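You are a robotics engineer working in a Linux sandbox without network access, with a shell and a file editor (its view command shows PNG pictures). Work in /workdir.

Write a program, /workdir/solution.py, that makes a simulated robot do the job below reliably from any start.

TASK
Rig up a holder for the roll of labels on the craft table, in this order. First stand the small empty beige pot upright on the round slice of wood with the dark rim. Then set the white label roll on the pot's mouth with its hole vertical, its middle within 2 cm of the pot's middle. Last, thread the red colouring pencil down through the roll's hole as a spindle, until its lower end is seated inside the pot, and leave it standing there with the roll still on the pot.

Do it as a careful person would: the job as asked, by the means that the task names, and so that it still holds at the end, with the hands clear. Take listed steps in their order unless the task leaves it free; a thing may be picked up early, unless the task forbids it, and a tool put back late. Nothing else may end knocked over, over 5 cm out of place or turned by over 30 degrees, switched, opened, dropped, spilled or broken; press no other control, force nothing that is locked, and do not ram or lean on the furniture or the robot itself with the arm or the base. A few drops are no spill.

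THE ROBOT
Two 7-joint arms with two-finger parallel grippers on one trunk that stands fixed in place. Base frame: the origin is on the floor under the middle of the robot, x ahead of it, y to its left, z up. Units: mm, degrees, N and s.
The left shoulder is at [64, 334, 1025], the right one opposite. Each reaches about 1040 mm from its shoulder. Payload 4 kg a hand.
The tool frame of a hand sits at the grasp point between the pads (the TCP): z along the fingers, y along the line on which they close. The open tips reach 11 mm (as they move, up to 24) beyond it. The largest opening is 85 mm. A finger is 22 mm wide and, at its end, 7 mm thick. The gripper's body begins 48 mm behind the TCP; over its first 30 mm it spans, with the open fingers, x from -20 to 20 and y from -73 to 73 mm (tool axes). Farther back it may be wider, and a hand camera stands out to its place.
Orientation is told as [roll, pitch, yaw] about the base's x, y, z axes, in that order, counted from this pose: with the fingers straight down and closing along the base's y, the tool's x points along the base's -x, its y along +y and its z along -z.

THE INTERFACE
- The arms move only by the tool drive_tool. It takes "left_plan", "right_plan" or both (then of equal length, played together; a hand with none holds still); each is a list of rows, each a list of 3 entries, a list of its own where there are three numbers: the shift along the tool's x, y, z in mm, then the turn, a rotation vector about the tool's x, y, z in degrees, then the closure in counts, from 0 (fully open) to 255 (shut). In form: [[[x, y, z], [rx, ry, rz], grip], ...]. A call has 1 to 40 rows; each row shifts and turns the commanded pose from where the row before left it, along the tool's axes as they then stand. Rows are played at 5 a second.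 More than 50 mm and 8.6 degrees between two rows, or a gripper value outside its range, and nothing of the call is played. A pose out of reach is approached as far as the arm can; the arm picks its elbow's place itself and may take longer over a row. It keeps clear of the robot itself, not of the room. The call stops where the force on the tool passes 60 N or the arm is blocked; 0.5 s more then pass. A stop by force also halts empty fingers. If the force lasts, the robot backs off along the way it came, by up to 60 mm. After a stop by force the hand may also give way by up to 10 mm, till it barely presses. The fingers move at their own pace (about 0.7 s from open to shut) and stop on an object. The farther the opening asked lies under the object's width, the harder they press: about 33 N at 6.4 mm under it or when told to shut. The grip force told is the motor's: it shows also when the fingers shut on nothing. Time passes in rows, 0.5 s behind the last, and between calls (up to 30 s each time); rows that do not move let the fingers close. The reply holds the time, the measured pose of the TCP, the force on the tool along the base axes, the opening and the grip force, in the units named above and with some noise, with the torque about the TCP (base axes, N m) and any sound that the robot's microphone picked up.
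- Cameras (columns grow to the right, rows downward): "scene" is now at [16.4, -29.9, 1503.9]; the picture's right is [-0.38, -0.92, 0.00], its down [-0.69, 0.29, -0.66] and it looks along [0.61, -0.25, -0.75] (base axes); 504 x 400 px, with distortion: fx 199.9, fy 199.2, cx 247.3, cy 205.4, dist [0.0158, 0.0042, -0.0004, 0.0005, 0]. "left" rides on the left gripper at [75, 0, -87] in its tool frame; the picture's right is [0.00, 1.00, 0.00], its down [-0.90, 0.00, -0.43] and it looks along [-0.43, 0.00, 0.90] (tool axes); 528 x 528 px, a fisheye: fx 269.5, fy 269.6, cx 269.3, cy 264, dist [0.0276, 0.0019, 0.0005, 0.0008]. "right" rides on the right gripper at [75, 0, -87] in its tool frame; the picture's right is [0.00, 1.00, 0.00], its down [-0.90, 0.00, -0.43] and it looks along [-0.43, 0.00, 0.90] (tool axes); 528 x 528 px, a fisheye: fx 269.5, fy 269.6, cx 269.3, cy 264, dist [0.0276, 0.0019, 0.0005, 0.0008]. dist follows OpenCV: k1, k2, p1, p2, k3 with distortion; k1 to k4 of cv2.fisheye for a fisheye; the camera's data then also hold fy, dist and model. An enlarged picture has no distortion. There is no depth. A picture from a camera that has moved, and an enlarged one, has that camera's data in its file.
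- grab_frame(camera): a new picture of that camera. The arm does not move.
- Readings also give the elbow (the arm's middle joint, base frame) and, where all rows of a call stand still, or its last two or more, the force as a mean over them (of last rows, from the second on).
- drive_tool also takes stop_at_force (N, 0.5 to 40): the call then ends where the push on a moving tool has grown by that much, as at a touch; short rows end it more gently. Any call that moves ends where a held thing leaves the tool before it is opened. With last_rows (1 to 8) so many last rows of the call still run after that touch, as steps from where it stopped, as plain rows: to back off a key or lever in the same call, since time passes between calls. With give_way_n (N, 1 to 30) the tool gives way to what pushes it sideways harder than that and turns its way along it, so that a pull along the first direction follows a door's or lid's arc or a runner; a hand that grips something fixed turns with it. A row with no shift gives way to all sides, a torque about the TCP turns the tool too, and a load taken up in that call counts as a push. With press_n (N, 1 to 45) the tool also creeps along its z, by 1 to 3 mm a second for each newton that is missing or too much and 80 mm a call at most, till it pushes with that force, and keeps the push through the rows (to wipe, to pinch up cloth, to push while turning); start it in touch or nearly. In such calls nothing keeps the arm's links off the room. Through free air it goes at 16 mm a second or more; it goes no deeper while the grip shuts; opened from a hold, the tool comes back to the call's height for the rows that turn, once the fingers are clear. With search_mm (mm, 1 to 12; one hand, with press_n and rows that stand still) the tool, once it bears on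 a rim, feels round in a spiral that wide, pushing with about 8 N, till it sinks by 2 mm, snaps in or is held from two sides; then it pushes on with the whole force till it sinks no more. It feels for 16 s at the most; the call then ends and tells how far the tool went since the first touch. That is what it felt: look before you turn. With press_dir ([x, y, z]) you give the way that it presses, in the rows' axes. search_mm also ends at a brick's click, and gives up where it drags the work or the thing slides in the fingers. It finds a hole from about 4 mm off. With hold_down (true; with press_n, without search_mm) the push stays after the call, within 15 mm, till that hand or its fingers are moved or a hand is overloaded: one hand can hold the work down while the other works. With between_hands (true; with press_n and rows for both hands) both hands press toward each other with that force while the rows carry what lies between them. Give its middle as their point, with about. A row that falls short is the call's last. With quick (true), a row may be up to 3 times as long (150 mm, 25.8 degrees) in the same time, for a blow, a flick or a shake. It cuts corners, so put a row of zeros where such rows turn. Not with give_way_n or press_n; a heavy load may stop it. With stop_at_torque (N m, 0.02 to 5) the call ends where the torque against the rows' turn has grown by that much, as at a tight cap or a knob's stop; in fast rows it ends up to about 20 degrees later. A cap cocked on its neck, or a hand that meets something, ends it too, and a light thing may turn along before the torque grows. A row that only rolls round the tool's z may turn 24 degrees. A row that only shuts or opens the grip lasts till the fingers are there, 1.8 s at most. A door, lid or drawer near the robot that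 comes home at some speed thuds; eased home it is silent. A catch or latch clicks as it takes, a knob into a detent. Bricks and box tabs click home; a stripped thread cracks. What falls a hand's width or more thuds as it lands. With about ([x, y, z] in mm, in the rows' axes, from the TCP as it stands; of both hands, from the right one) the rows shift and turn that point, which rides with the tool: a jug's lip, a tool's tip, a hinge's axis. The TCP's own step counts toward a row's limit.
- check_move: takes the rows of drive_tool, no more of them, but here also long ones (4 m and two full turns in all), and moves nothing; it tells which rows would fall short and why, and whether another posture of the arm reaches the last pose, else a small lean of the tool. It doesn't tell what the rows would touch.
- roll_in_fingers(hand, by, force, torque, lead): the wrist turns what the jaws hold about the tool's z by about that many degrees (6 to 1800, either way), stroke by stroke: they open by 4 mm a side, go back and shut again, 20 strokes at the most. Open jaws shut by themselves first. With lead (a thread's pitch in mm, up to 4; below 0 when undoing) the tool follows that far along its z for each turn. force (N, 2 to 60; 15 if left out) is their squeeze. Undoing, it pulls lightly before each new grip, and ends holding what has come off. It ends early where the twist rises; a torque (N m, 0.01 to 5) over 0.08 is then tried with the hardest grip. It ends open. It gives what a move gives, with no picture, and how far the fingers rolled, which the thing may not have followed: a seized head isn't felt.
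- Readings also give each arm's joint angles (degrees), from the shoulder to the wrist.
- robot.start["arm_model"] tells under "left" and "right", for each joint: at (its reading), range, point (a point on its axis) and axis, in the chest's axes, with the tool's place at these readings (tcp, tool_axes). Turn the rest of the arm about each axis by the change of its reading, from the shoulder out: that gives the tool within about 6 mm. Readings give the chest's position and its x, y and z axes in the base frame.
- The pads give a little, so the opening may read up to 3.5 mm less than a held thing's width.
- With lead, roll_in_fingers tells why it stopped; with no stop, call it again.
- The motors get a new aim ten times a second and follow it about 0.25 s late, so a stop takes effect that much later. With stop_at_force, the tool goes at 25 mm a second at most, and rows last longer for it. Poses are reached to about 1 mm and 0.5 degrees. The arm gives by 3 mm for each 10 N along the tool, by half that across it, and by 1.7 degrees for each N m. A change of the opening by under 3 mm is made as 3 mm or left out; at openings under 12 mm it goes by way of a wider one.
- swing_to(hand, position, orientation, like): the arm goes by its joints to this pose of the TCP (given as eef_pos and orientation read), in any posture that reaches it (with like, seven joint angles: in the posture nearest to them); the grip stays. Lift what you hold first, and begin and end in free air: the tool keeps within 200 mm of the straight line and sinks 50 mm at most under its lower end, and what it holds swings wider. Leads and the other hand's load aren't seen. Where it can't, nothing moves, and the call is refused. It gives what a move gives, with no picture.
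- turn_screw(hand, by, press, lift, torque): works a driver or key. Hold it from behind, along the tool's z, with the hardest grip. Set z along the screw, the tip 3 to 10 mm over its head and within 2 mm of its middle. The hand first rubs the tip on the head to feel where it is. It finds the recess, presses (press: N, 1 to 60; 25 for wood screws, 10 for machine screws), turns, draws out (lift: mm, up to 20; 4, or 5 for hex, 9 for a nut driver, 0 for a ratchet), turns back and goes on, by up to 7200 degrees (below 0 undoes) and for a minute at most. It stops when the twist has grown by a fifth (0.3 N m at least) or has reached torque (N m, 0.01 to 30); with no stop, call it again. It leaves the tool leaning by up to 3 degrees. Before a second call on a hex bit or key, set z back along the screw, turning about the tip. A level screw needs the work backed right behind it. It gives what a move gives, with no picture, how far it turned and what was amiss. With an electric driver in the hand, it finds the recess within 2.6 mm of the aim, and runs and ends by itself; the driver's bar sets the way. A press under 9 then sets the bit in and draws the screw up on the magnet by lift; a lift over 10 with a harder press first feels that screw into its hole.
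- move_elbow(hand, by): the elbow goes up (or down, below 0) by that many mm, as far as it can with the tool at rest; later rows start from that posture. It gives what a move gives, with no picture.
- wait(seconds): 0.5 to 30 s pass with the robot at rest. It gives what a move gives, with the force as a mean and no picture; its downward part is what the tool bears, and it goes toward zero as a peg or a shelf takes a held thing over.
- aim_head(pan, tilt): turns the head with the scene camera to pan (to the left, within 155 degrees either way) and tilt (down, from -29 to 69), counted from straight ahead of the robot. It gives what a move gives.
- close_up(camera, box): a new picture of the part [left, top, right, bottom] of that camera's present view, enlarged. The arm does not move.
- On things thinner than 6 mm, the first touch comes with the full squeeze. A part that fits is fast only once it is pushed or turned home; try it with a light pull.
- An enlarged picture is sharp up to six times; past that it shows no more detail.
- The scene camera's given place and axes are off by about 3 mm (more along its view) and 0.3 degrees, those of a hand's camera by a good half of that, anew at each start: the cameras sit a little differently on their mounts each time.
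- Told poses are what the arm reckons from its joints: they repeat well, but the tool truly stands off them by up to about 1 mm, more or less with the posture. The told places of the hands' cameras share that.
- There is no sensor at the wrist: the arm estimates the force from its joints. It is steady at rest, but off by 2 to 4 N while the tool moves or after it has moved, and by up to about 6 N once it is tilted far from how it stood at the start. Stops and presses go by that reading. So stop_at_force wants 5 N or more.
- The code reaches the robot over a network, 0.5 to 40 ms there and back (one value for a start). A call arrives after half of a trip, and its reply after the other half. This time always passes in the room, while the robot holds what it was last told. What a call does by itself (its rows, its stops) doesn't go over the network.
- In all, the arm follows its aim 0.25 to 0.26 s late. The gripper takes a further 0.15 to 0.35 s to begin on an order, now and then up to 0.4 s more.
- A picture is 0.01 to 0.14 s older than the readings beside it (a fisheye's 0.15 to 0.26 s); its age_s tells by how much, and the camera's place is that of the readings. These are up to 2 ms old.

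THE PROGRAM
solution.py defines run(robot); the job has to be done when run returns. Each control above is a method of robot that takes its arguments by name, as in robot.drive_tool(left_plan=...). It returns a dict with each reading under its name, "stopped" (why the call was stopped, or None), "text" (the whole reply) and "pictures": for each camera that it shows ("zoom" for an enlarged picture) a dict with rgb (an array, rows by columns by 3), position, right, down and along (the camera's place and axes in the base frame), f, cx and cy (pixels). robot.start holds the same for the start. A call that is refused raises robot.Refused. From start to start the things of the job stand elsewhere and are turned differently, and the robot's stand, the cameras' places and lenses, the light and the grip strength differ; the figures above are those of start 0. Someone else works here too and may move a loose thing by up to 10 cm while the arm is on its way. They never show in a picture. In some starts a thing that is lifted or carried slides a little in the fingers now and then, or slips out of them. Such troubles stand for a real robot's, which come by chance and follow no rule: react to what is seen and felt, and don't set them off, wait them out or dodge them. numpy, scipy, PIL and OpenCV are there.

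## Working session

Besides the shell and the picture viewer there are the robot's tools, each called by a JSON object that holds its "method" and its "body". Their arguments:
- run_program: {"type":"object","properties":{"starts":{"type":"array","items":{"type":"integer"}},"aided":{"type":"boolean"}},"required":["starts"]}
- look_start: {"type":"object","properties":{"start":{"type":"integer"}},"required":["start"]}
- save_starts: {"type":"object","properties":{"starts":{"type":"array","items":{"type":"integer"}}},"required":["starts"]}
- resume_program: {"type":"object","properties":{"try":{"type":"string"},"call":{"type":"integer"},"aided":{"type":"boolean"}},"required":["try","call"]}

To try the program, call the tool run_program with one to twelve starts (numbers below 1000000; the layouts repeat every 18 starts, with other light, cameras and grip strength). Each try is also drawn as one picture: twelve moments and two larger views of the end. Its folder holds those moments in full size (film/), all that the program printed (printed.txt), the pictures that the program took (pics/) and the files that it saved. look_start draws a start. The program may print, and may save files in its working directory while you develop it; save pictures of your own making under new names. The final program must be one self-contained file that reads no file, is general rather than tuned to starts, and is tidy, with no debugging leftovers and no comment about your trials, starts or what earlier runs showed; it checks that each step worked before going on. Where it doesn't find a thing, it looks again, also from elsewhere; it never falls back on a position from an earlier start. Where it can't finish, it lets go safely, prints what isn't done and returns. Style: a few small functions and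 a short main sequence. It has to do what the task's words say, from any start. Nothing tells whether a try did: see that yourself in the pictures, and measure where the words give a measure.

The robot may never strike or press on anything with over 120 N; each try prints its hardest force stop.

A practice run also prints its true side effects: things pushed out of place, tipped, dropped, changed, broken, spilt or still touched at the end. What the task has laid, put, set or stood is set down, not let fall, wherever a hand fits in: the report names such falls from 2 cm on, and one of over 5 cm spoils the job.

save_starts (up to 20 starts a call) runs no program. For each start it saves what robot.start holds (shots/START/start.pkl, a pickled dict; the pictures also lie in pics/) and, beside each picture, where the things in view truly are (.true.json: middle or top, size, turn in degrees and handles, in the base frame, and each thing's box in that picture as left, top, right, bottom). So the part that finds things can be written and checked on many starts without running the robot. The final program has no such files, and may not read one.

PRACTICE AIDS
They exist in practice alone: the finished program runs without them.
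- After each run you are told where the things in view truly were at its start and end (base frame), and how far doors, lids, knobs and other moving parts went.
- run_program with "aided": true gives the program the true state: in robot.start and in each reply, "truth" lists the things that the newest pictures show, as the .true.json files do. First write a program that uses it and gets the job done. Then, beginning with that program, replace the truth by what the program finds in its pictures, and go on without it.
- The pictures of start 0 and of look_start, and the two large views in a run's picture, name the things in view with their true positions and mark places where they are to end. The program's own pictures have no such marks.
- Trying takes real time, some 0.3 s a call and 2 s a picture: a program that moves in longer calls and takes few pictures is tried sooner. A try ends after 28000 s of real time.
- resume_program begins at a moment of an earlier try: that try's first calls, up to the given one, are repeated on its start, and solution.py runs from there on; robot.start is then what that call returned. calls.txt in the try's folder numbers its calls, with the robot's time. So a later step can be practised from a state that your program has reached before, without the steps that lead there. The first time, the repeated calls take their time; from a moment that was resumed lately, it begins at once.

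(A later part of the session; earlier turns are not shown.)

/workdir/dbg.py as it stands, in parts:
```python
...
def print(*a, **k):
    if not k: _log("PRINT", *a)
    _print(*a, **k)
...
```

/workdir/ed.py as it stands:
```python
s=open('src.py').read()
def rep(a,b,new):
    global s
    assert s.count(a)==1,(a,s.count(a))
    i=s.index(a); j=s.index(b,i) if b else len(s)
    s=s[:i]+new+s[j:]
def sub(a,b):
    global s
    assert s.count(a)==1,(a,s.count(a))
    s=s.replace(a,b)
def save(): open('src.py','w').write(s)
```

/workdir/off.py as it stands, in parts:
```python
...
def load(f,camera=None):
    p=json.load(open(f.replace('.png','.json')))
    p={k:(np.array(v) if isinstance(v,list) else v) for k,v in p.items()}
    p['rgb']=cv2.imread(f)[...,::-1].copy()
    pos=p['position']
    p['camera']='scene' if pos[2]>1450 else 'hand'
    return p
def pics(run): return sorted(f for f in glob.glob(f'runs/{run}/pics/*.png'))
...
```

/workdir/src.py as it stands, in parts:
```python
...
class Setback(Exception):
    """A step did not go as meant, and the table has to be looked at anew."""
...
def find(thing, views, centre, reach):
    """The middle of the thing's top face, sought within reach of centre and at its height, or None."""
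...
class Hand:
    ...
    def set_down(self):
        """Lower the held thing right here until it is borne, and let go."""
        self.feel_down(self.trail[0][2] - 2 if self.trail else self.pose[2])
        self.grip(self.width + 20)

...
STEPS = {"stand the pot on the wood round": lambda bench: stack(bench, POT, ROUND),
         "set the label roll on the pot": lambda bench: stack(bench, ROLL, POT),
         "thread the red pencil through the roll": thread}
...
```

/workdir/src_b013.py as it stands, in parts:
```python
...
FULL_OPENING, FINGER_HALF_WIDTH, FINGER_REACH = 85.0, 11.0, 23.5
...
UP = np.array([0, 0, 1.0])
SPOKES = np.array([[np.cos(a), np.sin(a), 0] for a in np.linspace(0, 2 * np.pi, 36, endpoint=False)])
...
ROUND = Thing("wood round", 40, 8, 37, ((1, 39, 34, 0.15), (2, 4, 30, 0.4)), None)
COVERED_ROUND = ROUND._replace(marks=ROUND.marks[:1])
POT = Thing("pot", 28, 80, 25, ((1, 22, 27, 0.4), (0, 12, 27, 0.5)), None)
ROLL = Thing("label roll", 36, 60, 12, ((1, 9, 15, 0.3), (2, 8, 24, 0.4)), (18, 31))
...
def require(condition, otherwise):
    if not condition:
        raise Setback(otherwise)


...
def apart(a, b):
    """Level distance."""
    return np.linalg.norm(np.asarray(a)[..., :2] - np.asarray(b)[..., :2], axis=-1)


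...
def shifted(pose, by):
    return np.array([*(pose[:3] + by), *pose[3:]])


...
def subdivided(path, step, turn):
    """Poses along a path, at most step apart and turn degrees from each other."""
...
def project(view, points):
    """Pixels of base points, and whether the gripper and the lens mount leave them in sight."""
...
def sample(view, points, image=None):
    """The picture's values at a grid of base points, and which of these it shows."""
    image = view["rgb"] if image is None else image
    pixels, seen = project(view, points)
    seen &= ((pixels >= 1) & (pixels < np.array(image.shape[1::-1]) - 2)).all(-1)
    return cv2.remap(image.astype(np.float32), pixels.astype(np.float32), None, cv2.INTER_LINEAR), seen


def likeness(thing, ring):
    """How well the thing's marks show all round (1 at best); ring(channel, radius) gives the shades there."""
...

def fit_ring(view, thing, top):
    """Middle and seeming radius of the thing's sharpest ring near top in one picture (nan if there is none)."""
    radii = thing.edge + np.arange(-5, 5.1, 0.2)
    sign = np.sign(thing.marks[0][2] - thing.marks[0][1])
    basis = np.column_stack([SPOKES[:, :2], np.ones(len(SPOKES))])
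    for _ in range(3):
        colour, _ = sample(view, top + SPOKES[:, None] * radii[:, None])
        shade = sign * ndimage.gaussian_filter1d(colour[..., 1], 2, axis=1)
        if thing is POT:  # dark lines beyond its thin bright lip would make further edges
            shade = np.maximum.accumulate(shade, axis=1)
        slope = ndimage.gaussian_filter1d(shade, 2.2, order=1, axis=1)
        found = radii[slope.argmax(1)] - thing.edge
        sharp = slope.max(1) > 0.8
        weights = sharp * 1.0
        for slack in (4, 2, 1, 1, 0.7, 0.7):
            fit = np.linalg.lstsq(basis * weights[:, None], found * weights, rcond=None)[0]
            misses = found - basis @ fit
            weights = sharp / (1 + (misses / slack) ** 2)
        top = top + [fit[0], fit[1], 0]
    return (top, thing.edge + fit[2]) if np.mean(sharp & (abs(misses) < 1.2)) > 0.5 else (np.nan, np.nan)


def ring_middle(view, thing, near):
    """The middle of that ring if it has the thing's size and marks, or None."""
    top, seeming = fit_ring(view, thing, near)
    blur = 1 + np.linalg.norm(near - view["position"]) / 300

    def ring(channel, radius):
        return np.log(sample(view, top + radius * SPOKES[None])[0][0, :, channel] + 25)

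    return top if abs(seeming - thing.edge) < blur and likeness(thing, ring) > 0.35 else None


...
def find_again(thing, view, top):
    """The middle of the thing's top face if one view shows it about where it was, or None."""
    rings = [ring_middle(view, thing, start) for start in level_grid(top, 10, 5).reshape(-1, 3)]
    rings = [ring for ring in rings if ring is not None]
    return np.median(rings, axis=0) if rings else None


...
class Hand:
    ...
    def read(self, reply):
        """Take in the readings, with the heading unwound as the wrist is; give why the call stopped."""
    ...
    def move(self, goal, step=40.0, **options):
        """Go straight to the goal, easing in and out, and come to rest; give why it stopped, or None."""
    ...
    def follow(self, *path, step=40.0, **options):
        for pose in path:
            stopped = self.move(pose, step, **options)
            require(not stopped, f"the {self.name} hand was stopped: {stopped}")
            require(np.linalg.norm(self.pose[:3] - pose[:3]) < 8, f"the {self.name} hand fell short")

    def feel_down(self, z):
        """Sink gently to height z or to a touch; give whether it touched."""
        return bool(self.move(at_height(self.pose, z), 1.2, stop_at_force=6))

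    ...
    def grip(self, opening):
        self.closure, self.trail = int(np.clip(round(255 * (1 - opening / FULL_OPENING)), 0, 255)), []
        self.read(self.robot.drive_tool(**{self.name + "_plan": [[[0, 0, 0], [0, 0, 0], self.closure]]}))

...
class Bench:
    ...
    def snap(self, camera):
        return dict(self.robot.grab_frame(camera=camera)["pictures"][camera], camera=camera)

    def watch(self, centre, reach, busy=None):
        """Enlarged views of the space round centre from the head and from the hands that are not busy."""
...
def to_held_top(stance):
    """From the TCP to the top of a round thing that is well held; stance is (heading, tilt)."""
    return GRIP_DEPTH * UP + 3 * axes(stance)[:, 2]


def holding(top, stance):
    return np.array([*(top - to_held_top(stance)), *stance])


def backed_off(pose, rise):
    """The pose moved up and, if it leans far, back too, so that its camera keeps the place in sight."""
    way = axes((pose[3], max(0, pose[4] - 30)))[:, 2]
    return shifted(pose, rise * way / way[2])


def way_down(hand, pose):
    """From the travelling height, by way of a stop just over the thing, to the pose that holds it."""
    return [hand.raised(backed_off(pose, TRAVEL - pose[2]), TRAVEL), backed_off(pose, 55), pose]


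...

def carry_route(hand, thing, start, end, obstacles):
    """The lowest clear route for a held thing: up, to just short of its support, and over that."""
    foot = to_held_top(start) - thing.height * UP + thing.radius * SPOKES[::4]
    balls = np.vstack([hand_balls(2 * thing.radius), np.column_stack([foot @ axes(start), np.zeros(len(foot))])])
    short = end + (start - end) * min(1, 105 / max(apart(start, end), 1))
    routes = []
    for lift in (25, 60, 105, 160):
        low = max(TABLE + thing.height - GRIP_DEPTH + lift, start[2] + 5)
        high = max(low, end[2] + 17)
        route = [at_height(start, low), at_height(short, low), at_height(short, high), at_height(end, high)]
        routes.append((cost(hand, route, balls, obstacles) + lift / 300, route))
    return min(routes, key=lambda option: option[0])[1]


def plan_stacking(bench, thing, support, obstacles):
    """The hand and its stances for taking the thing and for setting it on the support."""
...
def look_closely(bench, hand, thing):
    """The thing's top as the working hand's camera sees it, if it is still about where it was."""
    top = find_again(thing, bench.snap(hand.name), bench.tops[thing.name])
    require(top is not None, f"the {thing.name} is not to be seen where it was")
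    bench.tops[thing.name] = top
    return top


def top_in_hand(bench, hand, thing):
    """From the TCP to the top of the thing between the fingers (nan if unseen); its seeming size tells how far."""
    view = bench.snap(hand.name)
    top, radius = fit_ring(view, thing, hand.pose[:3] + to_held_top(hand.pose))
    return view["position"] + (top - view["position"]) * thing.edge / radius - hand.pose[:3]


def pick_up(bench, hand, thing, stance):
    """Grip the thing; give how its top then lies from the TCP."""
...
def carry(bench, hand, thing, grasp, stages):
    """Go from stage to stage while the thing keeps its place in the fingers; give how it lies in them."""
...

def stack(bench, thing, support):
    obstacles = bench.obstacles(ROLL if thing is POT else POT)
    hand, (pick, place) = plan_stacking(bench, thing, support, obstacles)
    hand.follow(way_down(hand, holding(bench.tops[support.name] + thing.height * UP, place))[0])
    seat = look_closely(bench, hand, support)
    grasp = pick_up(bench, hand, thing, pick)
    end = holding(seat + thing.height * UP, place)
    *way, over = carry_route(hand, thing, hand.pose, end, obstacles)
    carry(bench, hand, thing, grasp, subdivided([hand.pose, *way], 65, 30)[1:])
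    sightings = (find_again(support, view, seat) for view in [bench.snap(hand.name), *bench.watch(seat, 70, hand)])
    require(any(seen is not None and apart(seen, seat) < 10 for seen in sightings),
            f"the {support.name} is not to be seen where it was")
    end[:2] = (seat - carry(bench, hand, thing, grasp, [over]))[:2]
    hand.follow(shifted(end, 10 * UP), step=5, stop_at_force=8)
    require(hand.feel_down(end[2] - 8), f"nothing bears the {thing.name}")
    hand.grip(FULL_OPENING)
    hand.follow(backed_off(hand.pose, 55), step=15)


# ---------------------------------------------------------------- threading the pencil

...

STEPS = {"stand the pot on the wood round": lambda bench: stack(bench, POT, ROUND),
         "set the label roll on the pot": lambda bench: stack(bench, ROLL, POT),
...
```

```bash
cd /workdir && cat off.py; cat > t_hand.py <<'E'
"""collect all in-hand pictures with pose -> hand.pkl"""
import re,glob,pickle,sys
exec(open('off.py').read())
out=[]
for run in sorted(r.split('/')[1] for r in glob.glob('runs/01[1-9]*')):
    files=[f for f in pics(run) if '/000_' not in f]; k=0; pose={}; grip=0; last=None
    L=open(f'runs/{run}/log.txt').read().split('\n')
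    for i,line in enumerate(L):
        m=re.match(r"\[ *([\d.]+)\] (.*)",line)
        if not m: continue
        t,l=float(m[1]),m[2]
        if re.match(r"#\d+ (grab_frame|close_up)",l) and 'REFUSED' not in l: last=files[k]; k+=1
        elif (m:=re.match(r"#\d+ (?:drive_tool|swing_to) (.) (\[.*?\]) (\[.*?\]).* w ([\d.]+) ([\d.]+)",l)):
            a=Rotation.from_euler("xyz",eval(m[3]),degrees=True).as_matrix()*[-1,1,-1]
            pose[m[1]]=(np.array([*eval(m[2]),np.degrees(np.arctan2(a[0,1],-a[1,1])),np.degrees(np.arctan2(a[2,0],-a[2,2]))]),a,float(m[4]),float(m[5]))
        elif l.startswith('top_in_hand'):
            a,old=l[12:].split(' -> '); _,h,name=eval(a); old=np.array(eval(old,{'nan':np.nan}))
            p,ax,w,f=pose[h[0]]
            alarm=any('slid' in x for x in L[i+1:i+7]) and not any('top_in_hand' in x for x in L[i+1:i+4])
            out.append(dict(run=run,t=t,hand=h,name=name,pose=p,axes=ax,open=f<3,old=old,file=last,alarm=alarm))
pickle.dump(out,open('hand.pkl','wb')); print(len(out),sum(o['alarm'] for o in out))
E
python3 t_hand.py
cat > t_hand2.py <<'E'
import pickle
exec(open('off.py').read())
D=pickle.load(open('hand.pkl','rb'))
rows=[]
for o in D:
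    if (o['run'],o['t']) in (('013_start37',299.0),('012_start30',139.6),('013_start37',295.9),('012_start30',137.2),('013_start37',296.8)):
        view=dict(load(o['file']),camera=o['hand']); thing=POT; top=o['pose'][:3]+to_held_top(o['pose'])
        radii = thing.edge + np.arange(-5, 5.1, 0.2)
        colour, _ = sample(view, top + SPOKES[:, None] * radii[:, None])
        shade=ndimage.gaussian_filter1d(colour[..., 1], 2, axis=1); raw=shade.copy()
        shade = np.maximum.accumulate(shade, axis=1)
        slope = ndimage.gaussian_filter1d(shade, 2.2, order=1, axis=1)
        print(o['run'],o['t'],o['pose'].round(),fit_ring(view,thing,top)); print(np.round(radii[slope.argmax(1)],1)); print(slope.max(1).round(1))
        rows.append(cv2.resize(colour.astype(np.uint8),(300,540),interpolation=cv2.INTER_NEAREST))
from PIL import Image
Image.fromarray(np.hstack(rows)).save('pics/a.png')
E
python3 t_hand2.py
```

```text
import glob,json,pickle,sys,re,time
exec(open('src.py').read())
def load(f,camera=None):
    p=json.load(open(f.replace('.png','.json')))
    p={k:(np.array(v) if isinstance(v,list) else v) for k,v in p.items()}
    p['rgb']=cv2.imread(f)[...,::-1].copy()
    pos=p['position']
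    p['camera']='scene' if pos[2]>1450 else 'hand'
    return p
def pics(run): return sorted(f for f in glob.glob(f'runs/{run}/pics/*.png'))
def hmap(C,scale=3):
    H=np.zeros((181,181))
    for p in C: 
        i,j=int((p[0]-210)/5+.5),int((p[1]+450)/5+.5); H[i,j]=max(H[i,j],p[2]-850)
    return cv2.resize(cv2.applyColorMap((H*255/180).astype(np.uint8),cv2.COLORMAP_TURBO)[::-1,::-1],None,fx=scale,fy=scale,interpolation=0)
class Fake:
    def __init__(s,start): s.start=pickle.load(open(f'shots/{start%18}/start.pkl','rb'))
def bench_from(start,files):
    b=Bench.__new__(Bench); b.robot=Fake(start); b.hands=[Hand(b.robot,'left'),Hand(b.robot,'right')]; b.tried=Counter()
    views=[load(f) for f in files]
    b.watch=lambda *a,**k: views[:3]; b.overfly=lambda: views[3:]
    b.choose=lambda plans,o: sorted(plans,key=lambda p:p.cost)
    return b
540 13
012_start30 137.2 [574. -60. 946.  27.  30.] (array([574.82397602, -57.29374567, 965.50454574]), np.float64(26.149854076653355))
[26.  26.4 26.8 27.2 22.8 22.  21.  20.8 25.  28.8 23.8 28.4 28.  27.8
 27.6 27.2 26.8 26.6 29.4 29.2 25.4 25.  24.6 27.8 27.6 27.4 27.4 21.
 20.8 23.8 24.  24.4 24.4 25.  25.2 25.4]
[ 8.8  9.4  9.8  7.7  7.3  7.6  6.5  1.   0.4  0.6  0.1  5.8  8.   7.7
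 10.5  4.7  2.8  2.4  6.6  5.6  6.9 16.  10.1  9.5 12.1 12.2 13.4  0.2
  0.4  5.8  8.8  8.6  9.6  9.1  7.3  8.9]
012_start30 139.6 [607.  39. 946.  34.  30.] (array([607.45975219,  41.88677456, 965.30717959]), np.float64(26.22634670753182))
[25.2 25.4 26.  21.8 22.2 22.  21.2 29.2 27.8 28.2 28.2 28.2 28.4 28.2
 28.  27.8 27.6 27.4 27.2 27.  26.4 25.8 25.8 28.6 28.2 28.  27.8 29.6
 22.  24.2 24.2 24.  24.2 24.4 24.6 25. ]
[ 7.1  8.3  7.4  7.6  6.9  7.7  7.   3.4  2.8  3.6  3.5  5.3  8.2  9.5
  8.   7.4  5.9  4.3  1.5  3.9  6.  15.9  9.2  8.7 11.2 11.9 12.9  3.
  0.6  1.6  8.5  9.5  8.8  8.5  7.8  6.7]
013_start37 295.9 [ 678. -121.  943.   18.   30.] (array([ 678.55221613, -120.540365  ,  962.40981335]), np.float64(25.57019818392244))
[24.8 25.  25.  25.  25.2 26.8 27.  27.4 27.4 27.8 27.6 26.2 26.  26.2
 26.2 26.2 26.6 29.4 29.4 29.4 26.  26.  25.6 25.8 29.  29.  21.2 24.
 25.  25.  24.8 25.  24.8 24.8 24.8 24.8]
[10.2  9.2  8.9  6.7  5.2  3.5  4.1  4.   2.7  2.2  0.2  2.3  4.7  7.7
 10.3  7.5  6.4  4.5  8.   7.1  5.3 10.5 15.   5.8  7.4 10.3  0.3  0.7
  5.2  7.3  8.2  8.7  8.7  9.8  8.3  9.7]
013_start37 296.8 [ 678. -121.  946.   19.   30.] (array([ 678.71357013, -120.07746545,  965.70981335]), np.float64(25.639216505474945))
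[24.6 24.8 24.8 24.8 25.2 26.8 27.2 27.4 27.6 27.8 27.2 26.6 26.4 26.6
 26.4 26.6 26.8 26.2 29.4 29.4 26.4 26.  25.8 25.8 29.  28.8 22.4 20.6
 24.8 24.8 24.6 24.6 24.6 24.4 24.6 24.6]
[10.1  9.7  8.9  7.   5.8  4.2  4.2  4.4  3.4  2.7  0.6  1.5  4.9  8.3
 10.8  7.7  6.5  2.4  7.   6.1  5.2 11.6 15.7  6.1  8.9 10.5  0.3  1.
  6.2  7.1  8.9  9.5  9.1 10.9  8.6  9.8]
013_start37 299.0 [673. -16. 945.  27.  30.] (nan, nan)
[25.  25.  25.  20.8 20.6 25.2 26.8 27.  27.  25.6 25.6 25.6 25.8 25.8
 26.  26.  26.  29.4 29.4 29.2 29.4 26.2 26.  29.4 29.4 29.  29.  21.8
 23.6 25.2 25.2 25.  25.  25.  25.  25. ]
[10.7  9.6  9.9  9.2  7.   3.7  4.1  3.3  4.3  3.6  4.8  6.1  9.5 10.1
 10.6  9.4  5.8  9.2  9.8  8.3  5.9 11.9 15.7  7.1 10.4 12.4 13.7  1.
  1.1  7.7 10.6 12.2 11.7 10.4 10.4 10. ]
```

View /workdir/pics/a.png

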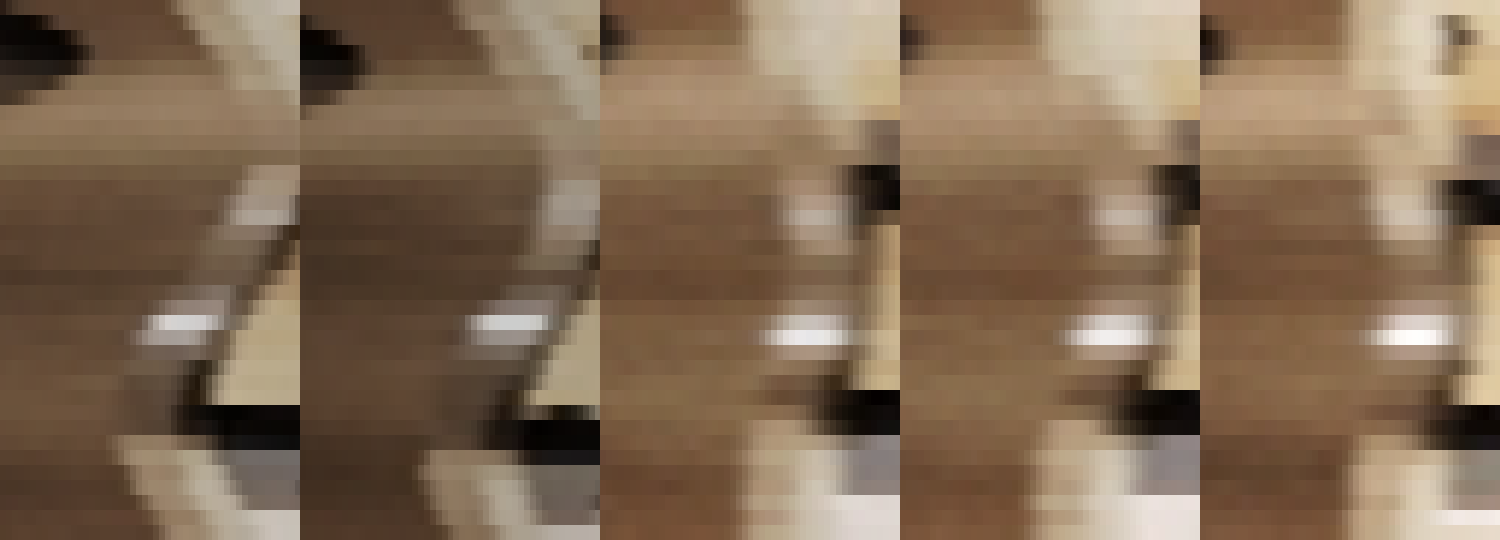

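```bash
cd /workdir && cat > t_hand3.py <<'E'
import pickle
exec(open('off.py').read())
D=pickle.load(open('hand.pkl','rb'))
TH={t.name:t for t in (POT,ROLL)}
res=[]
for o in D:
    view=dict(load(o['file']),camera=o['hand']); thing=TH[o['name']]
    if o['open']:
        top=o['pose'][:3]+o['old']
        if np.isnan(top).any(): ref=None; continue
        px=project(view,top+thing.radius*0.95*SPOKES)[0]
        mask=cv2.fillConvexPoly(np.zeros(view['rgb'].shape[:2],np.uint8),cv2.convexHull(px.astype(np.int32)),1)>0
        ref=prev=view['rgb']; first=None; g=o['old']; continue
    def c(a,b):
        f=lambda x: np.log(cv2.GaussianBlur(x[...,1],(0,0),1.0)+25.)[mask]
        return np.corrcoef(f(a),f(b))[0,1]
    def c2(a,b):
        def f(x):
            x=np.log(x[...,1]+25.); return (cv2.GaussianBlur(x,(0,0),1.5)-cv2.GaussianBlur(x,(0,0),5))[mask]
        return np.corrcoef(f(a),f(b))[0,1]
    new=view['rgb']
    res.append((o['name'],o['run'],o['t'],o['alarm'],first is None,c(ref,new),c(prev,new),c(first,new) if first is not None else 1,c2(prev,new),c2(first,new) if first is not None else 1,np.linalg.norm(o['old']-g)))
    if first is None: first=new
    prev=new
for n in TH:
    R=[r for r in res if r[0]==n]; print(n,len(R))
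    print(' first step (reference before the grip)')
    for r in sorted([r for r in R if r[4]],key=lambda r:r[5])[:7]: print('  ',*r[1:4],np.round(r[5:],2))
    print(' later')
    for r in sorted([r for r in R if not r[4]],key=lambda r:r[9])[:18]: print('  ',*r[1:4],np.round(r[5:],2))
E
python3 t_hand3.py
```

```text
pot 203
 first step (reference before the grip)
   013_start37 222.3 True [ 0.43  0.43  1.    0.22  1.   17.3 ]
   012_start28 137.6 True [ 0.44  0.44  1.    0.16  1.   23.93]
   013_start35 69.1 False [0.78 0.78 1.   0.13 1.   3.77]
   012_start20 72.0 False [0.79 0.79 1.   0.37 1.   3.14]
   013_start42 70.3 False [0.85 0.85 1.   0.34 1.   2.73]
   012_start30 133.1 False [0.87 0.87 1.   0.5  1.   2.29]
   011_start4 77.4 False [0.88 0.88 1.   0.28 1.   2.3 ]
 later
   013_start39 73.9 True [ 0.37  0.96  0.46  0.97 -0.   19.02]
   013_start37 149.6 True [ 0.14  0.15  0.15  0.03  0.03 19.04]
   013_start39 72.4 False [0.38 0.47 0.47 0.05 0.05 6.72]
   013_start37 73.7 True [ 0.14  0.14  0.14  0.06  0.06 17.28]
   013_start36 140.4 True [0.49 0.48 0.48 0.07 0.07  nan]
   013_start36 218.7 True [ 0.5   0.55  0.53  0.11  0.11 11.79]
   012_start25 138.0 False [0.41 0.48 0.39 0.16 0.17 2.47]
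   013_start41 77.2 True [0.63 0.64 0.66 0.29 0.29  nan]
   011_start7 78.9 False [0.64 0.68 0.68 0.22 0.35 1.91]
   011_start7 75.6 False [0.8  0.92 0.82 0.9  0.56 4.83]
   011_start7 76.6 False [0.84 0.99 0.86 0.98 0.6  4.92]
   012_start19 147.2 False [0.46 0.88 0.47 0.91 0.62 0.98]
   012_start19 144.9 False [0.65 1.   0.7  1.   0.69 1.32]
   012_start19 143.9 False [0.65 0.94 0.71 0.91 0.7  1.01]
   011_start7 74.2 False [0.93 0.93 0.93 0.72 0.72 4.53]
   011_start6 77.5 False [0.64 0.91 0.61 0.94 0.73 1.4 ]
   013_start42 76.1 False [0.62 0.91 0.66 0.92 0.74 1.56]
   013_start39 150.6 False [0.92 0.94 0.94 0.74 0.74 1.9 ]
label roll 252
 first step (reference before the grip)
   012_start28 261.1 True [ 0.3   0.3   1.   -0.03  1.   23.31]
   011_start8 120.0 False [0.66 0.66 1.   0.46 1.   0.73]
   012_start19 247.6 False [0.67 0.67 1.   0.52 1.   0.7 ]
   012_start26 118.9 False [0.68 0.68 1.   0.6  1.   0.46]
   012_start30 216.7 False [0.69 0.69 1.   0.3  1.   1.55]
   012_start20 236.4 False [0.78 0.78 1.   0.55 1.   0.51]
   013_start38 116.1 False [0.83 0.83 1.   0.22 1.   3.46]
 later
   011_start17 173.8 False [ 0.29  0.98  0.34  0.98 -0.    7.33]
   011_start17 172.5 False [0.37 0.67 0.4  0.36 0.03 7.32]
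   011_start14 130.9 True [ 0.4   0.39  0.38  0.07  0.08 26.75]
   013_start38 118.3 True [0.21 0.21 0.21 0.1  0.1   nan]
   011_start17 169.5 False [0.84 1.   0.79 0.98 0.19 5.2 ]
   011_start17 171.1 False [0.84 0.99 0.78 0.91 0.19 5.01]
   011_start17 167.9 False [0.84 0.91 0.8  0.36 0.2  5.37]
   011_start17 176.2 False [0.77 0.58 0.67 0.6  0.27 7.2 ]
   011_start17 166.3 False [0.92 1.   0.92 0.98 0.32 1.93]
   011_start17 164.7 False [0.93 0.93 0.93 0.3  0.32 2.07]
   012_start29 183.8 False [0.63 1.   0.71 0.99 0.49 2.03]
   012_start29 182.5 False [0.65 0.84 0.72 0.71 0.5  2.48]
   012_start19 256.1 False [0.98 0.65 0.64 0.54 0.51 1.06]
   012_start21 187.7 False [0.7  0.99 0.78 0.98 0.54 0.36]
   013_start39 196.8 False [0.66 0.99 0.76 0.99 0.55 1.  ]
   011_start8 125.4 False [0.93 0.55 0.53 0.56 0.56 2.96]
   011_start11 126.2 False [0.68 1.   0.74 0.99 0.56 0.95]
   012_start30 221.6 False [0.96 0.66 0.71 0.55 0.58 1.54]
```

```bash
cd /workdir && python3 - <<'E'
import pickle
from PIL import Image, ImageDraw
D=pickle.load(open('hand.pkl','rb'))
sel=[('012_start25',138.0),('011_start7',78.9),('011_start17',172.5),('013_start39',72.4)]
W=Image.new('RGB',(1600,800))
for i,(r,t) in enumerate(sel):
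    k=[j for j,o in enumerate(D) if o['run']==r and o['t']==t][0]
    for row,j in enumerate((k-1,k)):
        o=D[j]; im=Image.open(o['file']).crop((110,130,430,450)).resize((400,400),Image.LANCZOS); ImageDraw.Draw(im).text((5,5),f"{r} {o['t']} {o['old']} {o['pose'].round()}",fill='red'); W.paste(im,(400*i,400*row))
W.save('pics/a.png')
E
grep -n "TRUE label roll\|top_in_hand" runs/011_start17/log.txt | sed -n 8,40p | cut -c1-140
```

```text
127:[ 160.4]       TRUE label roll [434.0, -23.0, 890.0] -109.0 0 [860.0, 920.0]
129:[ 161.6]       TRUE label roll [434.0, -23.0, 914.0] -109.0 0 [883.0, 944.0]
131:[ 161.6] top_in_hand ['.', 'right', 'label roll'] -> [0.1, 3.1, 15.3]
133:[ 163.2]       TRUE label roll [496.0, -29.0, 914.0] -118.0 1 [883.0, 944.0]
135:[ 163.2] top_in_hand ['.', 'right', 'label roll'] -> [0.4, 3.3, 15.1]
137:[ 164.7]       TRUE label roll [558.0, -37.0, 911.0] -128.0 3 [878.0, 943.0]
139:[ 164.7] top_in_hand ['.', 'right', 'label roll'] -> [0.2, 0.9, 14.3]
141:[ 166.3]       TRUE label roll [619.0, -44.0, 912.0] -137.0 3 [880.0, 945.0]
143:[ 166.3] top_in_hand ['.', 'right', 'label roll'] -> [0.5, 1.1, 14.2]
145:[ 167.9]       TRUE label roll [682.0, -50.0, 909.0] -146.0 8 [874.0, 944.0]
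147:[ 167.9] top_in_hand ['.', 'right', 'label roll'] -> [-1.5, -0.8, 11.6]
149:[ 169.5]       TRUE label roll [743.0, -57.0, 909.0] -154.0 7 [873.0, 944.0]
151:[ 169.5] top_in_hand ['.', 'right', 'label roll'] -> [-1.2, -0.6, 11.5]
153:[ 171.1]       TRUE label roll [806.0, -65.0, 909.0] -163.0 8 [873.0, 944.0]
155:[ 171.1] top_in_hand ['.', 'right', 'label roll'] -> [-1.6, -0.5, 11.9]
157:[ 172.5]       TRUE label roll [806.0, -66.0, 949.0] -164.0 11 [911.0, 987.0]
159:[ 172.5]       TRUE label roll [806.0, -66.0, 949.0] -164.0 11 [911.0, 986.0]
160:[ 172.5] top_in_hand ['.', 'right', 'label roll'] -> [-2.9, -1.4, 10.1]
162:[ 173.8]       TRUE label roll [806.0, -65.0, 989.0] -164.0 11 [951.0, 1027.0]
164:[ 173.8] top_in_hand ['.', 'right', 'label roll'] -> [-2.9, -1.3, 10.0]
170:[ 176.2]       TRUE label roll [910.0, -75.0, 990.0] -179.0 11 [952.0, 1028.0]
172:[ 176.2] top_in_hand ['.', 'right', 'label roll'] -> [-3.1, -0.6, 9.8]
174:[ 177.6]       TRUE label roll [916.0, -76.0, 983.0] -179.0 10 [946.0, 1020.0]
177:[ 180.7]       TRUE label roll [916.0, -76.0, 979.0] -178.0 2 [948.0, 1010.0]
180:[ 181.9]       TRUE label roll [916.0, -76.0, 978.0] -178.0 0 [948.0, 1008.0]
```

View /workdir/pics/a.png

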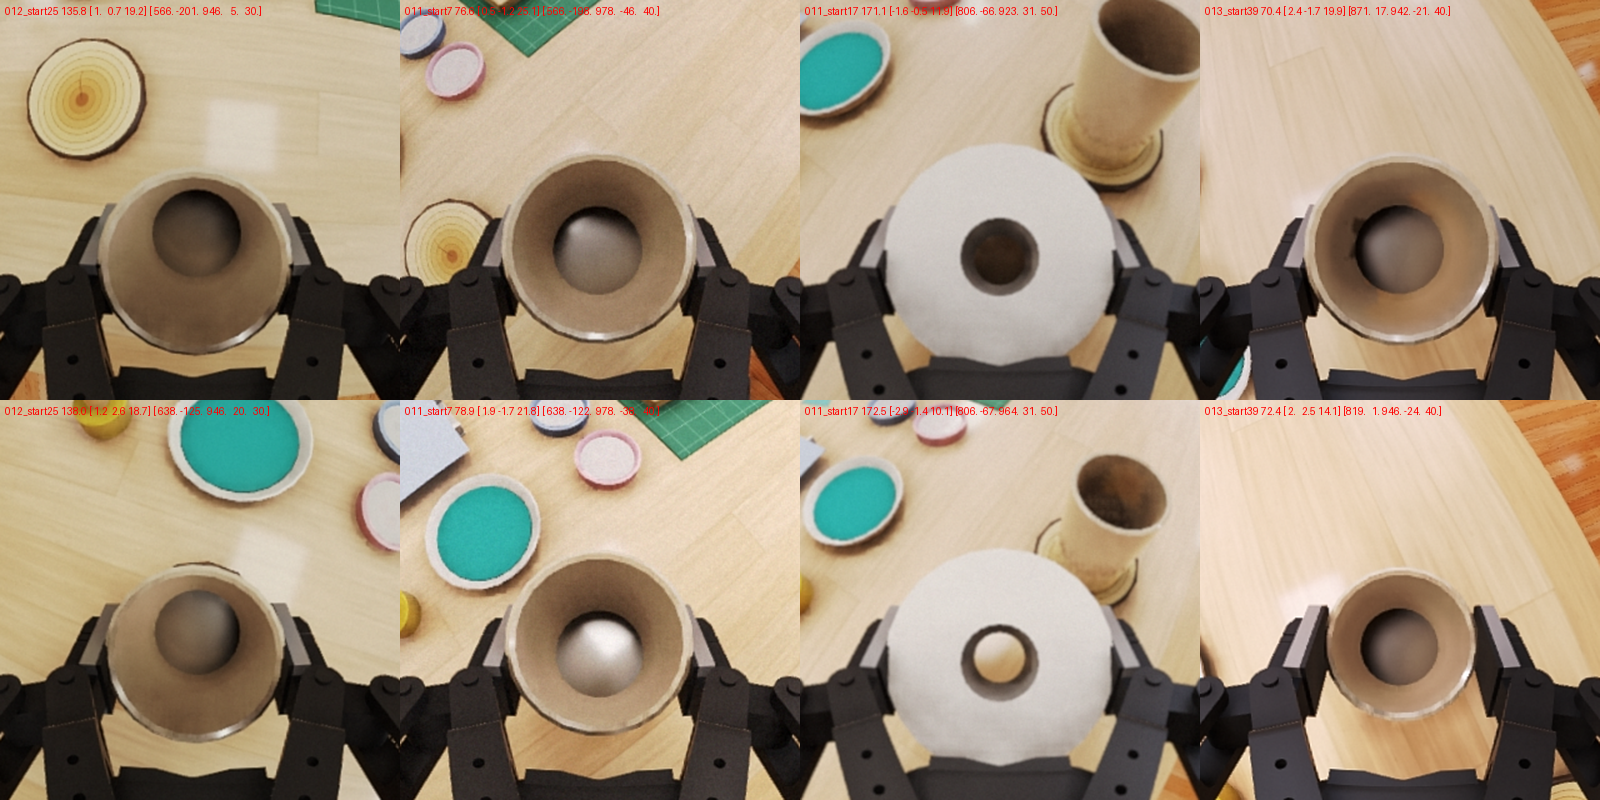

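```bash
cd /workdir && cat > t_hand4.py <<'E'
import pickle,os
exec(open('off.py').read())
D=pickle.load(open('hand.pkl','rb'))
TH={t.name:t for t in (POT,ROLL)}
SLID={('012_start28',137.6),('012_start28',261.1),('011_start14',130.9),('013_start36',140.4),('013_start36',218.7),('013_start37',73.7),('013_start37',149.6),('013_start37',222.3),('013_start38',118.3),('013_start39',72.4),('013_start39',73.9),('013_start41',77.2)}
old_fit=fit_ring
def vote_fit(view, thing, top, cap=4.0, W=5):
    radii = thing.edge + np.arange(-W, W+.1, 0.2)
    sign = np.sign(thing.marks[0][2] - thing.marks[0][1])
    basis = np.column_stack([SPOKES[:, :2], np.ones(len(SPOKES))])
    trials = np.array(list(product(np.arange(-4, 4.1, 0.5), repeat=3)))
    for _ in range(3):
        colour, _ = sample(view, top + SPOKES[:, None] * radii[:, None])
        shade = sign * ndimage.gaussian_filter1d(colour[..., 1], 2, axis=1)
        if thing is POT:
            shade = np.maximum.accumulate(shade, axis=1)
        slope = ndimage.gaussian_filter1d(shade, 2.2, order=1, axis=1)
        found = radii[slope.argmax(1)] - thing.edge
        sharp = slope.max(1) > 0.8
        fit = trials[(sharp / (1 + ((found - trials @ basis.T)/0.7) ** 2)).sum(1).argmax()]
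        for slack in (0.7, 0.7, 0.7):
            misses = found - basis @ fit
            weights = sharp / (1 + (misses / slack) ** 2)
            fit = np.linalg.lstsq(basis * weights[:, None], found * weights, rcond=None)[0]
        top = top + [fit[0], fit[1], 0]
    return (top, thing.edge + fit[2]) if np.mean(sharp & (abs(misses) < 1.2)) > 0.5 else (np.nan, np.nan)
def lik(view,thing,top,scale):
    return likeness(thing,lambda channel,radius: np.log(sample(view, top + scale*radius * SPOKES[None])[0][0, :, channel] + 25))
res={}
for o in D:
    view=dict(load(o['file']),camera=o['hand']); thing=TH[o['name']]
    exp=o['pose'][:3]+to_held_top(o['pose'])
    for name,fit in (('old',old_fit),('vote',vote_fit)):
        top,r=fit(view,thing,exp)
        lie=view["position"] + (top - view["position"]) * thing.edge / r - o['pose'][:3]
        L=lik(view,thing,top,r/thing.edge) if np.isfinite(r) else np.nan
        L1=lik(view,thing,top,1) if np.isfinite(r) else np.nan
        if o['open']: res.setdefault('g',{})[name]=lie
        res.setdefault((name,o['name']),[]).append(((o['run'],o['t']) in SLID,o['run'],o['t'],np.linalg.norm(lie-res['g'][name]),L,L1,lie))
for k,R in res.items():
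    if k=='g': continue
    print(k,len(R))
    for r in R:
        if r[0]: print('   SLID',r[1],r[2],np.round(r[3:6],2))
    N=[r for r in R if not r[0]]
    print('   nan',[(r[1],r[2]) for r in N if np.isnan(r[3])])
    N=[r for r in N if np.isfinite(r[3])]
    print('   worst diff',[(r[1][-7:],r[2],round(r[3],1)) for r in sorted(N,key=lambda r:-r[3])[:6]])
    print('   worst like',[(r[1][-7:],r[2],round(r[4],2)) for r in sorted(N,key=lambda r:r[4])[:6]])
    print('   worst like1',[(r[1][-7:],r[2],round(r[5],2)) for r in sorted(N,key=lambda r:r[5])[:6]])
E
python3 t_hand4.py 2>&1 | sed 's/np.float[0-9]*//g'
```

```text
('old', 'pot') 247
   SLID 012_start28 137.6 [nan nan nan]
   SLID 013_start36 140.4 [nan nan nan]
   SLID 013_start36 218.7 [11.82  0.52 -0.29]
   SLID 013_start37 73.7 [17.3   0.17 -0.05]
   SLID 013_start37 149.6 [18.96  0.18 -0.12]
   SLID 013_start37 222.3 [17.31  0.26 -0.06]
   SLID 013_start39 72.4 [6.77 0.2  0.23]
   SLID 013_start39 73.9 [19.11  0.22  0.05]
   SLID 013_start41 77.2 [nan nan nan]
   nan [('013_start37', 299.0)]
   worst diff [('_start7', 78.9, (5.3)), ('start37', 294.5, (4.5)), ('start35', 69.1, (3.8)), ('start35', 73.3, (3.8)), ('start35', 70.2, (3.6)), ('start35', 71.2, (3.3))]
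   worst like [('start25', 133.5, (0.33)), ('start25', 138.0, (0.34)), ('start37', 71.6, (0.35)), ('start19', 139.8, (0.35)), ('_start7', 75.6, (0.36)), ('start19', 141.2, (0.36))]
   worst like1 [('_start7', 78.9, (0.16)), ('start17', 76.9, (0.19)), ('start41', 213.3, (0.2)), ('start41', 216.3, (0.21)), ('start41', 214.8, (0.21)), ('start41', 217.9, (0.22))]
('vote', 'pot') 247
   SLID 012_start28 137.6 [nan nan nan]
   SLID 013_start36 140.4 [nan nan nan]
   SLID 013_start36 218.7 [16.94  0.39 -0.19]
   SLID 013_start37 73.7 [ 1.936e+01  3.000e-02 -1.000e-02]
   SLID 013_start37 149.6 [18.76  0.15 -0.12]
   SLID 013_start37 222.3 [17.01  0.24 -0.04]
   SLID 013_start39 72.4 [nan nan nan]
   SLID 013_start39 73.9 [19.16  0.23  0.04]
   SLID 013_start41 77.2 [nan nan nan]
   nan []
   worst diff [('_start7', 78.9, (5.3)), ('start35', 69.1, (3.8)), ('start35', 73.3, (3.8)), ('start35', 70.2, (3.6)), ('start35', 71.2, (3.3)), ('start20', 72.0, (3.2))]
   worst like [('start25', 133.5, (0.32)), ('start25', 138.0, (0.33)), ('start37', 71.6, (0.35)), ('start19', 139.8, (0.36)), ('start19', 141.2, (0.36)), ('_start7', 75.6, (0.37))]
   worst like1 [('_start7', 78.9, (0.16)), ('start17', 76.9, (0.19)), ('start41', 213.3, (0.2)), ('start41', 216.3, (0.21)), ('start41', 214.8, (0.21)), ('start41', 217.9, (0.22))]
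('old', 'label roll') 293
   SLID 011_start14 130.9 [27.04  0.63 -0.05]
   SLID 012_start28 261.1 [23.49  0.79 -0.32]
   SLID 013_start38 118.3 [nan nan nan]
   nan []
   worst diff [('start17', 173.8, (7.4)), ('start17', 172.5, (7.4)), ('start17', 176.2, (7.2)), ('start17', 167.9, (5.4)), ('start17', 169.5, (5.2)), ('start17', 171.1, (5.1))]
   worst like [('start38', 116.1, (-0.25)), ('start38', 113.6, (-0.17)), ('start10', 203.8, (0.2)), ('start10', 197.6, (0.21)), ('start10', 198.9, (0.22)), ('start10', 200.3, (0.22))]
   worst like1 [('start38', 116.1, (-0.26)), ('start38', 113.6, (-0.18)), ('start10', 203.8, (0.15)), ('start10', 200.3, (0.17)), ('start10', 198.9, (0.2)), ('start10', 197.6, (0.2))]
('vote', 'label roll') 293
   SLID 011_start14 130.9 [27.03  0.63 -0.05]
   SLID 012_start28 261.1 [23.33  0.79 -0.32]
   SLID 013_start38 118.3 [nan nan nan]
   nan []
   worst diff [('start17', 173.8, (7.5)), ('start17', 172.5, (7.3)), ('start17', 176.2, (7.2)), ('start17', 167.9, (5.4)), ('start17', 169.5, (5.2)), ('start17', 171.1, (5.0))]
   worst like [('start38', 116.1, (-0.25)), ('start38', 113.6, (-0.17)), ('start10', 203.8, (0.2)), ('start10', 197.6, (0.21)), ('start10', 198.9, (0.22)), ('start10', 200.3, (0.22))]
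   worst like1 [('start38', 116.1, (-0.26)), ('start38', 113.6, (-0.18)), ('start10', 203.8, (0.15)), ('start10', 200.3, (0.17)), ('start10', 198.9, (0.2)), ('start10', 197.6, (0.2))]
```

```bash
cd /workdir && N=6 python3 elb.py '013*' && python3 - <<'E'
exec(open('ed.py').read())
rep("def fit_ring(view, thing, top):","def ring_middle",'''def fit_ring(view, thing, top):
    """Middle and seeming radius of the thing's sharpest ring near top in one picture (nan if there is none)."""
    radii = thing.edge + np.arange(-5, 5.1, 0.2)
    sign = np.sign(thing.marks[0][2] - thing.marks[0][1])
    basis = np.column_stack([SPOKES[:, :2], np.ones(len(SPOKES))])
    fits = np.mgrid[-4:4.1:0.5, -4:4.1:0.5, -4:4.1:0.5].reshape(3, -1).T
    for _ in range(3):
        colour, _ = sample(view, top + SPOKES[:, None] * radii[:, None])
        shade = sign * ndimage.gaussian_filter1d(colour[..., 1], 2, axis=1)
        if thing is POT:  # dark lines beyond its thin bright lip would make further edges
            shade = np.maximum.accumulate(shade, axis=1)
        slope = ndimage.gaussian_filter1d(shade, 2.2, order=1, axis=1)
        found = radii[slope.argmax(1)] - thing.edge
        sharp = slope.max(1) > 0.8
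        votes = sharp / (1 + ((found - fits @ basis.T) / 0.7) ** 2)
        weights = votes[votes.sum(1).argmax()]
        fit = np.linalg.lstsq(basis * weights[:, None], found * weights, rcond=None)[0]
        top = top + [fit[0], fit[1], 0]
    on_ring = sharp & (abs(found - basis @ fit) < 1.2)
    return (top, thing.edge + fit[2]) if on_ring.mean() > 0.5 else (np.nan, np.nan)


''')
sub('''def carry_route(hand''','''def short_of(end, start, by):
    """The pose on the way from start that is by away from end, or start if that is nearer."""
    return end + (start - end) * min(1, by / max(apart(start, end), 1))


def carry_route(hand''')
sub('''    short = end + (start - end) * min(1, 105 / max(apart(start, end), 1))
    routes = []
''','''    short, routes = short_of(end, start, 105), []
''')
rep("def stack(bench, thing, support):","# ---------------------------------------------------------------- threading",'''def put_down(bench, hand, thing, lie, end):
    """Lower the thing until the hand feels it borne or sees it pushed up in the fingers; let go and back off."""
    touched = hand.move(shifted(end, 10 * UP), 5, stop_at_force=8) or hand.feel_down(end[2] - 8)
    require(touched or top_in_hand(bench, hand, thing)[2] > lie[2] + 4, f"nothing bears the {thing.name}")
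    hand.grip(FULL_OPENING)
    hand.follow(backed_off(hand.pose, 55), step=15)


def stack(bench, thing, support):
    obstacles = bench.obstacles(ROLL if thing is POT else POT)
    hand, (pick, place) = plan_stacking(bench, thing, support, obstacles)
    hand.follow(way_down(hand, holding(bench.tops[support.name] + thing.height * UP, place))[0])
    seat = look_closely(bench, hand, support)
    grasp = pick_up(bench, hand, thing, pick)
    end = holding(seat + thing.height * UP, place)
    *way, over = carry_route(hand, thing, hand.pose, end, obstacles)
    carry(bench, hand, thing, grasp, subdivided([hand.pose, *way], 65, 30)[1:])
    sightings = (find_again(support, view, seat) for view in [bench.snap(hand.name), *bench.watch(seat, 70, hand)])
    require(any(seen is not None and apart(seen, seat) < 10 for seen in sightings),
            f"the {support.name} is not to be seen where it was")
    if thing is POT:  # a pot that has slid to the table pushes the round ahead of it, so this way is kept short
        carry(bench, hand, thing, grasp, [short_of(over, way[-1], 32)])
    lie = carry(bench, hand, thing, grasp, [over])
    put_down(bench, hand, thing, lie, np.array([*(seat - lie)[:2], *end[2:]]))


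''')
sub("stack(bench, POT, ROUND)","stack(bench, POT, COVERED_ROUND)")
save()
E
cat > t_hand5.py <<'E'
import pickle
exec(open('off.py').read())
D=pickle.load(open('hand.pkl','rb'))
TH={t.name:t for t in (POT,ROLL)}
SLID={('012_start28',137.6),('012_start28',261.1),('011_start14',130.9),('013_start36',140.4),('013_start36',218.7),('013_start37',73.7),('013_start37',149.6),('013_start37',222.3),('013_start38',118.3),('013_start39',72.4),('013_start39',73.9),('013_start41',77.2)}
S=[];N=[]
for o in D:
    class B: snap=staticmethod(lambda c: dict(load(o['file']),camera=c))
    class H: name=o['hand']; pose=o['pose']
    lie=top_in_hand(B,H,TH[o['name']])
    if o['open']: g=lie
    (S if (o['run'],o['t']) in SLID else N).append(round(float(np.linalg.norm(lie-g)),1))
print(S, np.isnan(N).sum(), sorted(N)[-8:])
E
python3 t_hand5.py
```

```text
106 013_start34 70.7 r [464, -320, 1155] [961, -121, 919] outward 0 tilt 50 [2, 72, -46, 38, 64, 34, -26]
106 013_start41 72.4 r [464, -320, 1155] [939, -75, 920] outward 0 tilt 50 [2, 72, -52, 42, 74, 35, -33]
107 013_start40 70.9 r [468, -313, 1141] [972, -64, 919] outward 0 tilt 60 [3, 74, -47, 43, 90, 22, -50]
109 013_start32 68.3 r [466, -313, 1148] [972, -127, 919] outward 0 tilt 50 [3, 73, -45, 33, 60, 35, -23]
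114 013_start41 210.0 r [454, -327, 1183] [919, -139, 920] outward 0 tilt 40 [1, 68, -47, 38, 56, 46, -21]
142 013_start38 68.2 r [439, -321, 1216] [807, 14, 920] outward -15 tilt 40 [2, 63, -50, 56, 46, 38, -3]
[27.0, nan, 23.3, nan, 16.5, 19.0, 18.7, 17.4, nan, nan, 18.9, nan] 0 [3.8, 5.0, 5.2, 5.2, 5.4, 7.3, 7.3, 7.3]
```

```bash
cd /workdir && cat > replay2.py <<'E'
"""replay2.py RUN...: redo every logged find / find_again of dbg runs (013 on) with src.py; compare with the log"""
import os,sys,re,glob
from multiprocessing import Pool
exec(open('off.py').read())
TH={t.name:t for t in (ROUND,POT,ROLL)}
def one(run):
    files=[f for f in pics(run) if '/000_' not in f]; hist=[]; out=[]
    for line in open(f'runs/{run}/log.txt'):
        m=re.match(r"\[ *([\d.]+)\] (.*)",line)
        if not m: continue
        t,l=float(m[1]),m[2]
        if re.match(r"#\d+ (grab_frame|close_up)",l) and 'REFUSED' not in l:
            hist.append((re.search(r"'camera': '(\w+)'",l)[1],files[len(hist)]))
        elif l.startswith('find ['):
            a,old=l[5:].split(' -> '); name,cams,c,reach=eval(a); old=eval(old)
            fs=hist[-7:] if len(cams)==7 else [[h for h in hist if h[0]==c_][-1] for c_ in cams]
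            th=COVERED_ROUND if name=='wood round' and reach==50 else TH[name]
            new=find(th,[dict(load(f),camera=c_) for c_,f in fs],np.array(c,float),reach)
            out.append((f'find {name} {len(cams)}v r{reach}',run,t,old,new,fs[-1][1]))
        elif l.startswith('find_again'):
            a,old=l[11:].split(' -> '); name,cam,c=eval(a); old=eval(old); f=[h for h in hist if h[0]==cam][-1][1]
            new=find_again(COVERED_ROUND if name=='wood round' else TH[name],dict(load(f),camera=cam),np.array(c,float))
            out.append((f'again {name} {"zoom" if "zoom" in f else "hand"}',run,t,old,new,f))
    return out
if __name__=='__main__':
    res=sum(Pool(2).map(one,sys.argv[1:]),[])
    for k in sorted({r[0] for r in res}):
        R=[r for r in res if r[0]==k]; d=[apart(r[3],r[4]) for r in R if r[3] is not None and r[4] is not None]
        print(f"{k:32s} n {len(R)} old {sum(r[3] is not None for r in R)} new {sum(r[4] is not None for r in R)} diff mean {np.mean(d or [0]):.2f} max {max(d or [0]):.1f}")
    for r in res:
        if (r[3] is None)!=(r[4] is None) or (r[3] is not None and apart(r[3],r[4])>1.2): print(r[0],r[1],r[2],r[3],r[4] if r[4] is None else r[4].round(1),r[5].split('/')[-1])
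E
time python3 replay2.py $(ls runs | grep ^013)
```

```text
again label roll hand            n 45 old 45 new 45 diff mean 0.04 max 0.1
again label roll zoom            n 30 old 24 new 24 diff mean 0.04 max 0.1
again pot hand                   n 67 old 65 new 65 diff mean 0.04 max 0.1
again wood round hand            n 34 old 24 new 24 diff mean 0.04 max 0.1
again wood round zoom            n 10 old 10 new 10 diff mean 0.04 max 0.1
find label roll 3v r450          n 11 old 11 new 11 diff mean 0.06 max 0.2
find label roll 3v r50           n 35 old 24 new 24 diff mean 0.08 max 0.2
find label roll 7v r450          n 23 old 23 new 23 diff mean 0.05 max 0.1
find label roll 7v r50           n 18 old 7 new 7 diff mean 0.04 max 0.1
find pot 3v r450                 n 11 old 11 new 11 diff mean 0.07 max 0.2
find pot 7v r450                 n 23 old 23 new 23 diff mean 0.05 max 0.1
find wood round 3v r50           n 11 old 11 new 11 diff mean 0.08 max 0.1
find wood round 7v r450          n 21 old 21 new 21 diff mean 0.07 max 0.1
find wood round 7v r50           n 23 old 2 new 2 diff mean 0.05 max 0.1
real	1m13.262s
user	2m6.938s
sys	0m10.835s
```

```bash
cd /workdir && cat > inject.py <<'E'

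_short_of, _carry = short_of, carry
_INJ = {"n": 0, "armed": False}
def short_of(end, start, by):
    if by == 32 and _INJ["n"] < 2:
        _INJ["armed"] = True
        by = (48, 32)[_INJ["n"]]
        _INJ["n"] += 1
    return _short_of(end, start, by)
def carry(bench, hand, thing, grasp, stages):
    lie = _carry(bench, hand, thing, grasp, stages)
    if _INJ["armed"]:
        _INJ["armed"] = False
        hand.set_down()
        raise Setback("INJECTED release %d" % _INJ["n"])
    return lie
STEPS.pop("thread the red pencil through the roll")
E
cat src.py dbg.py inject.py > solution.py && python3 -m py_compile solution.py
```

```text
(no output)
```

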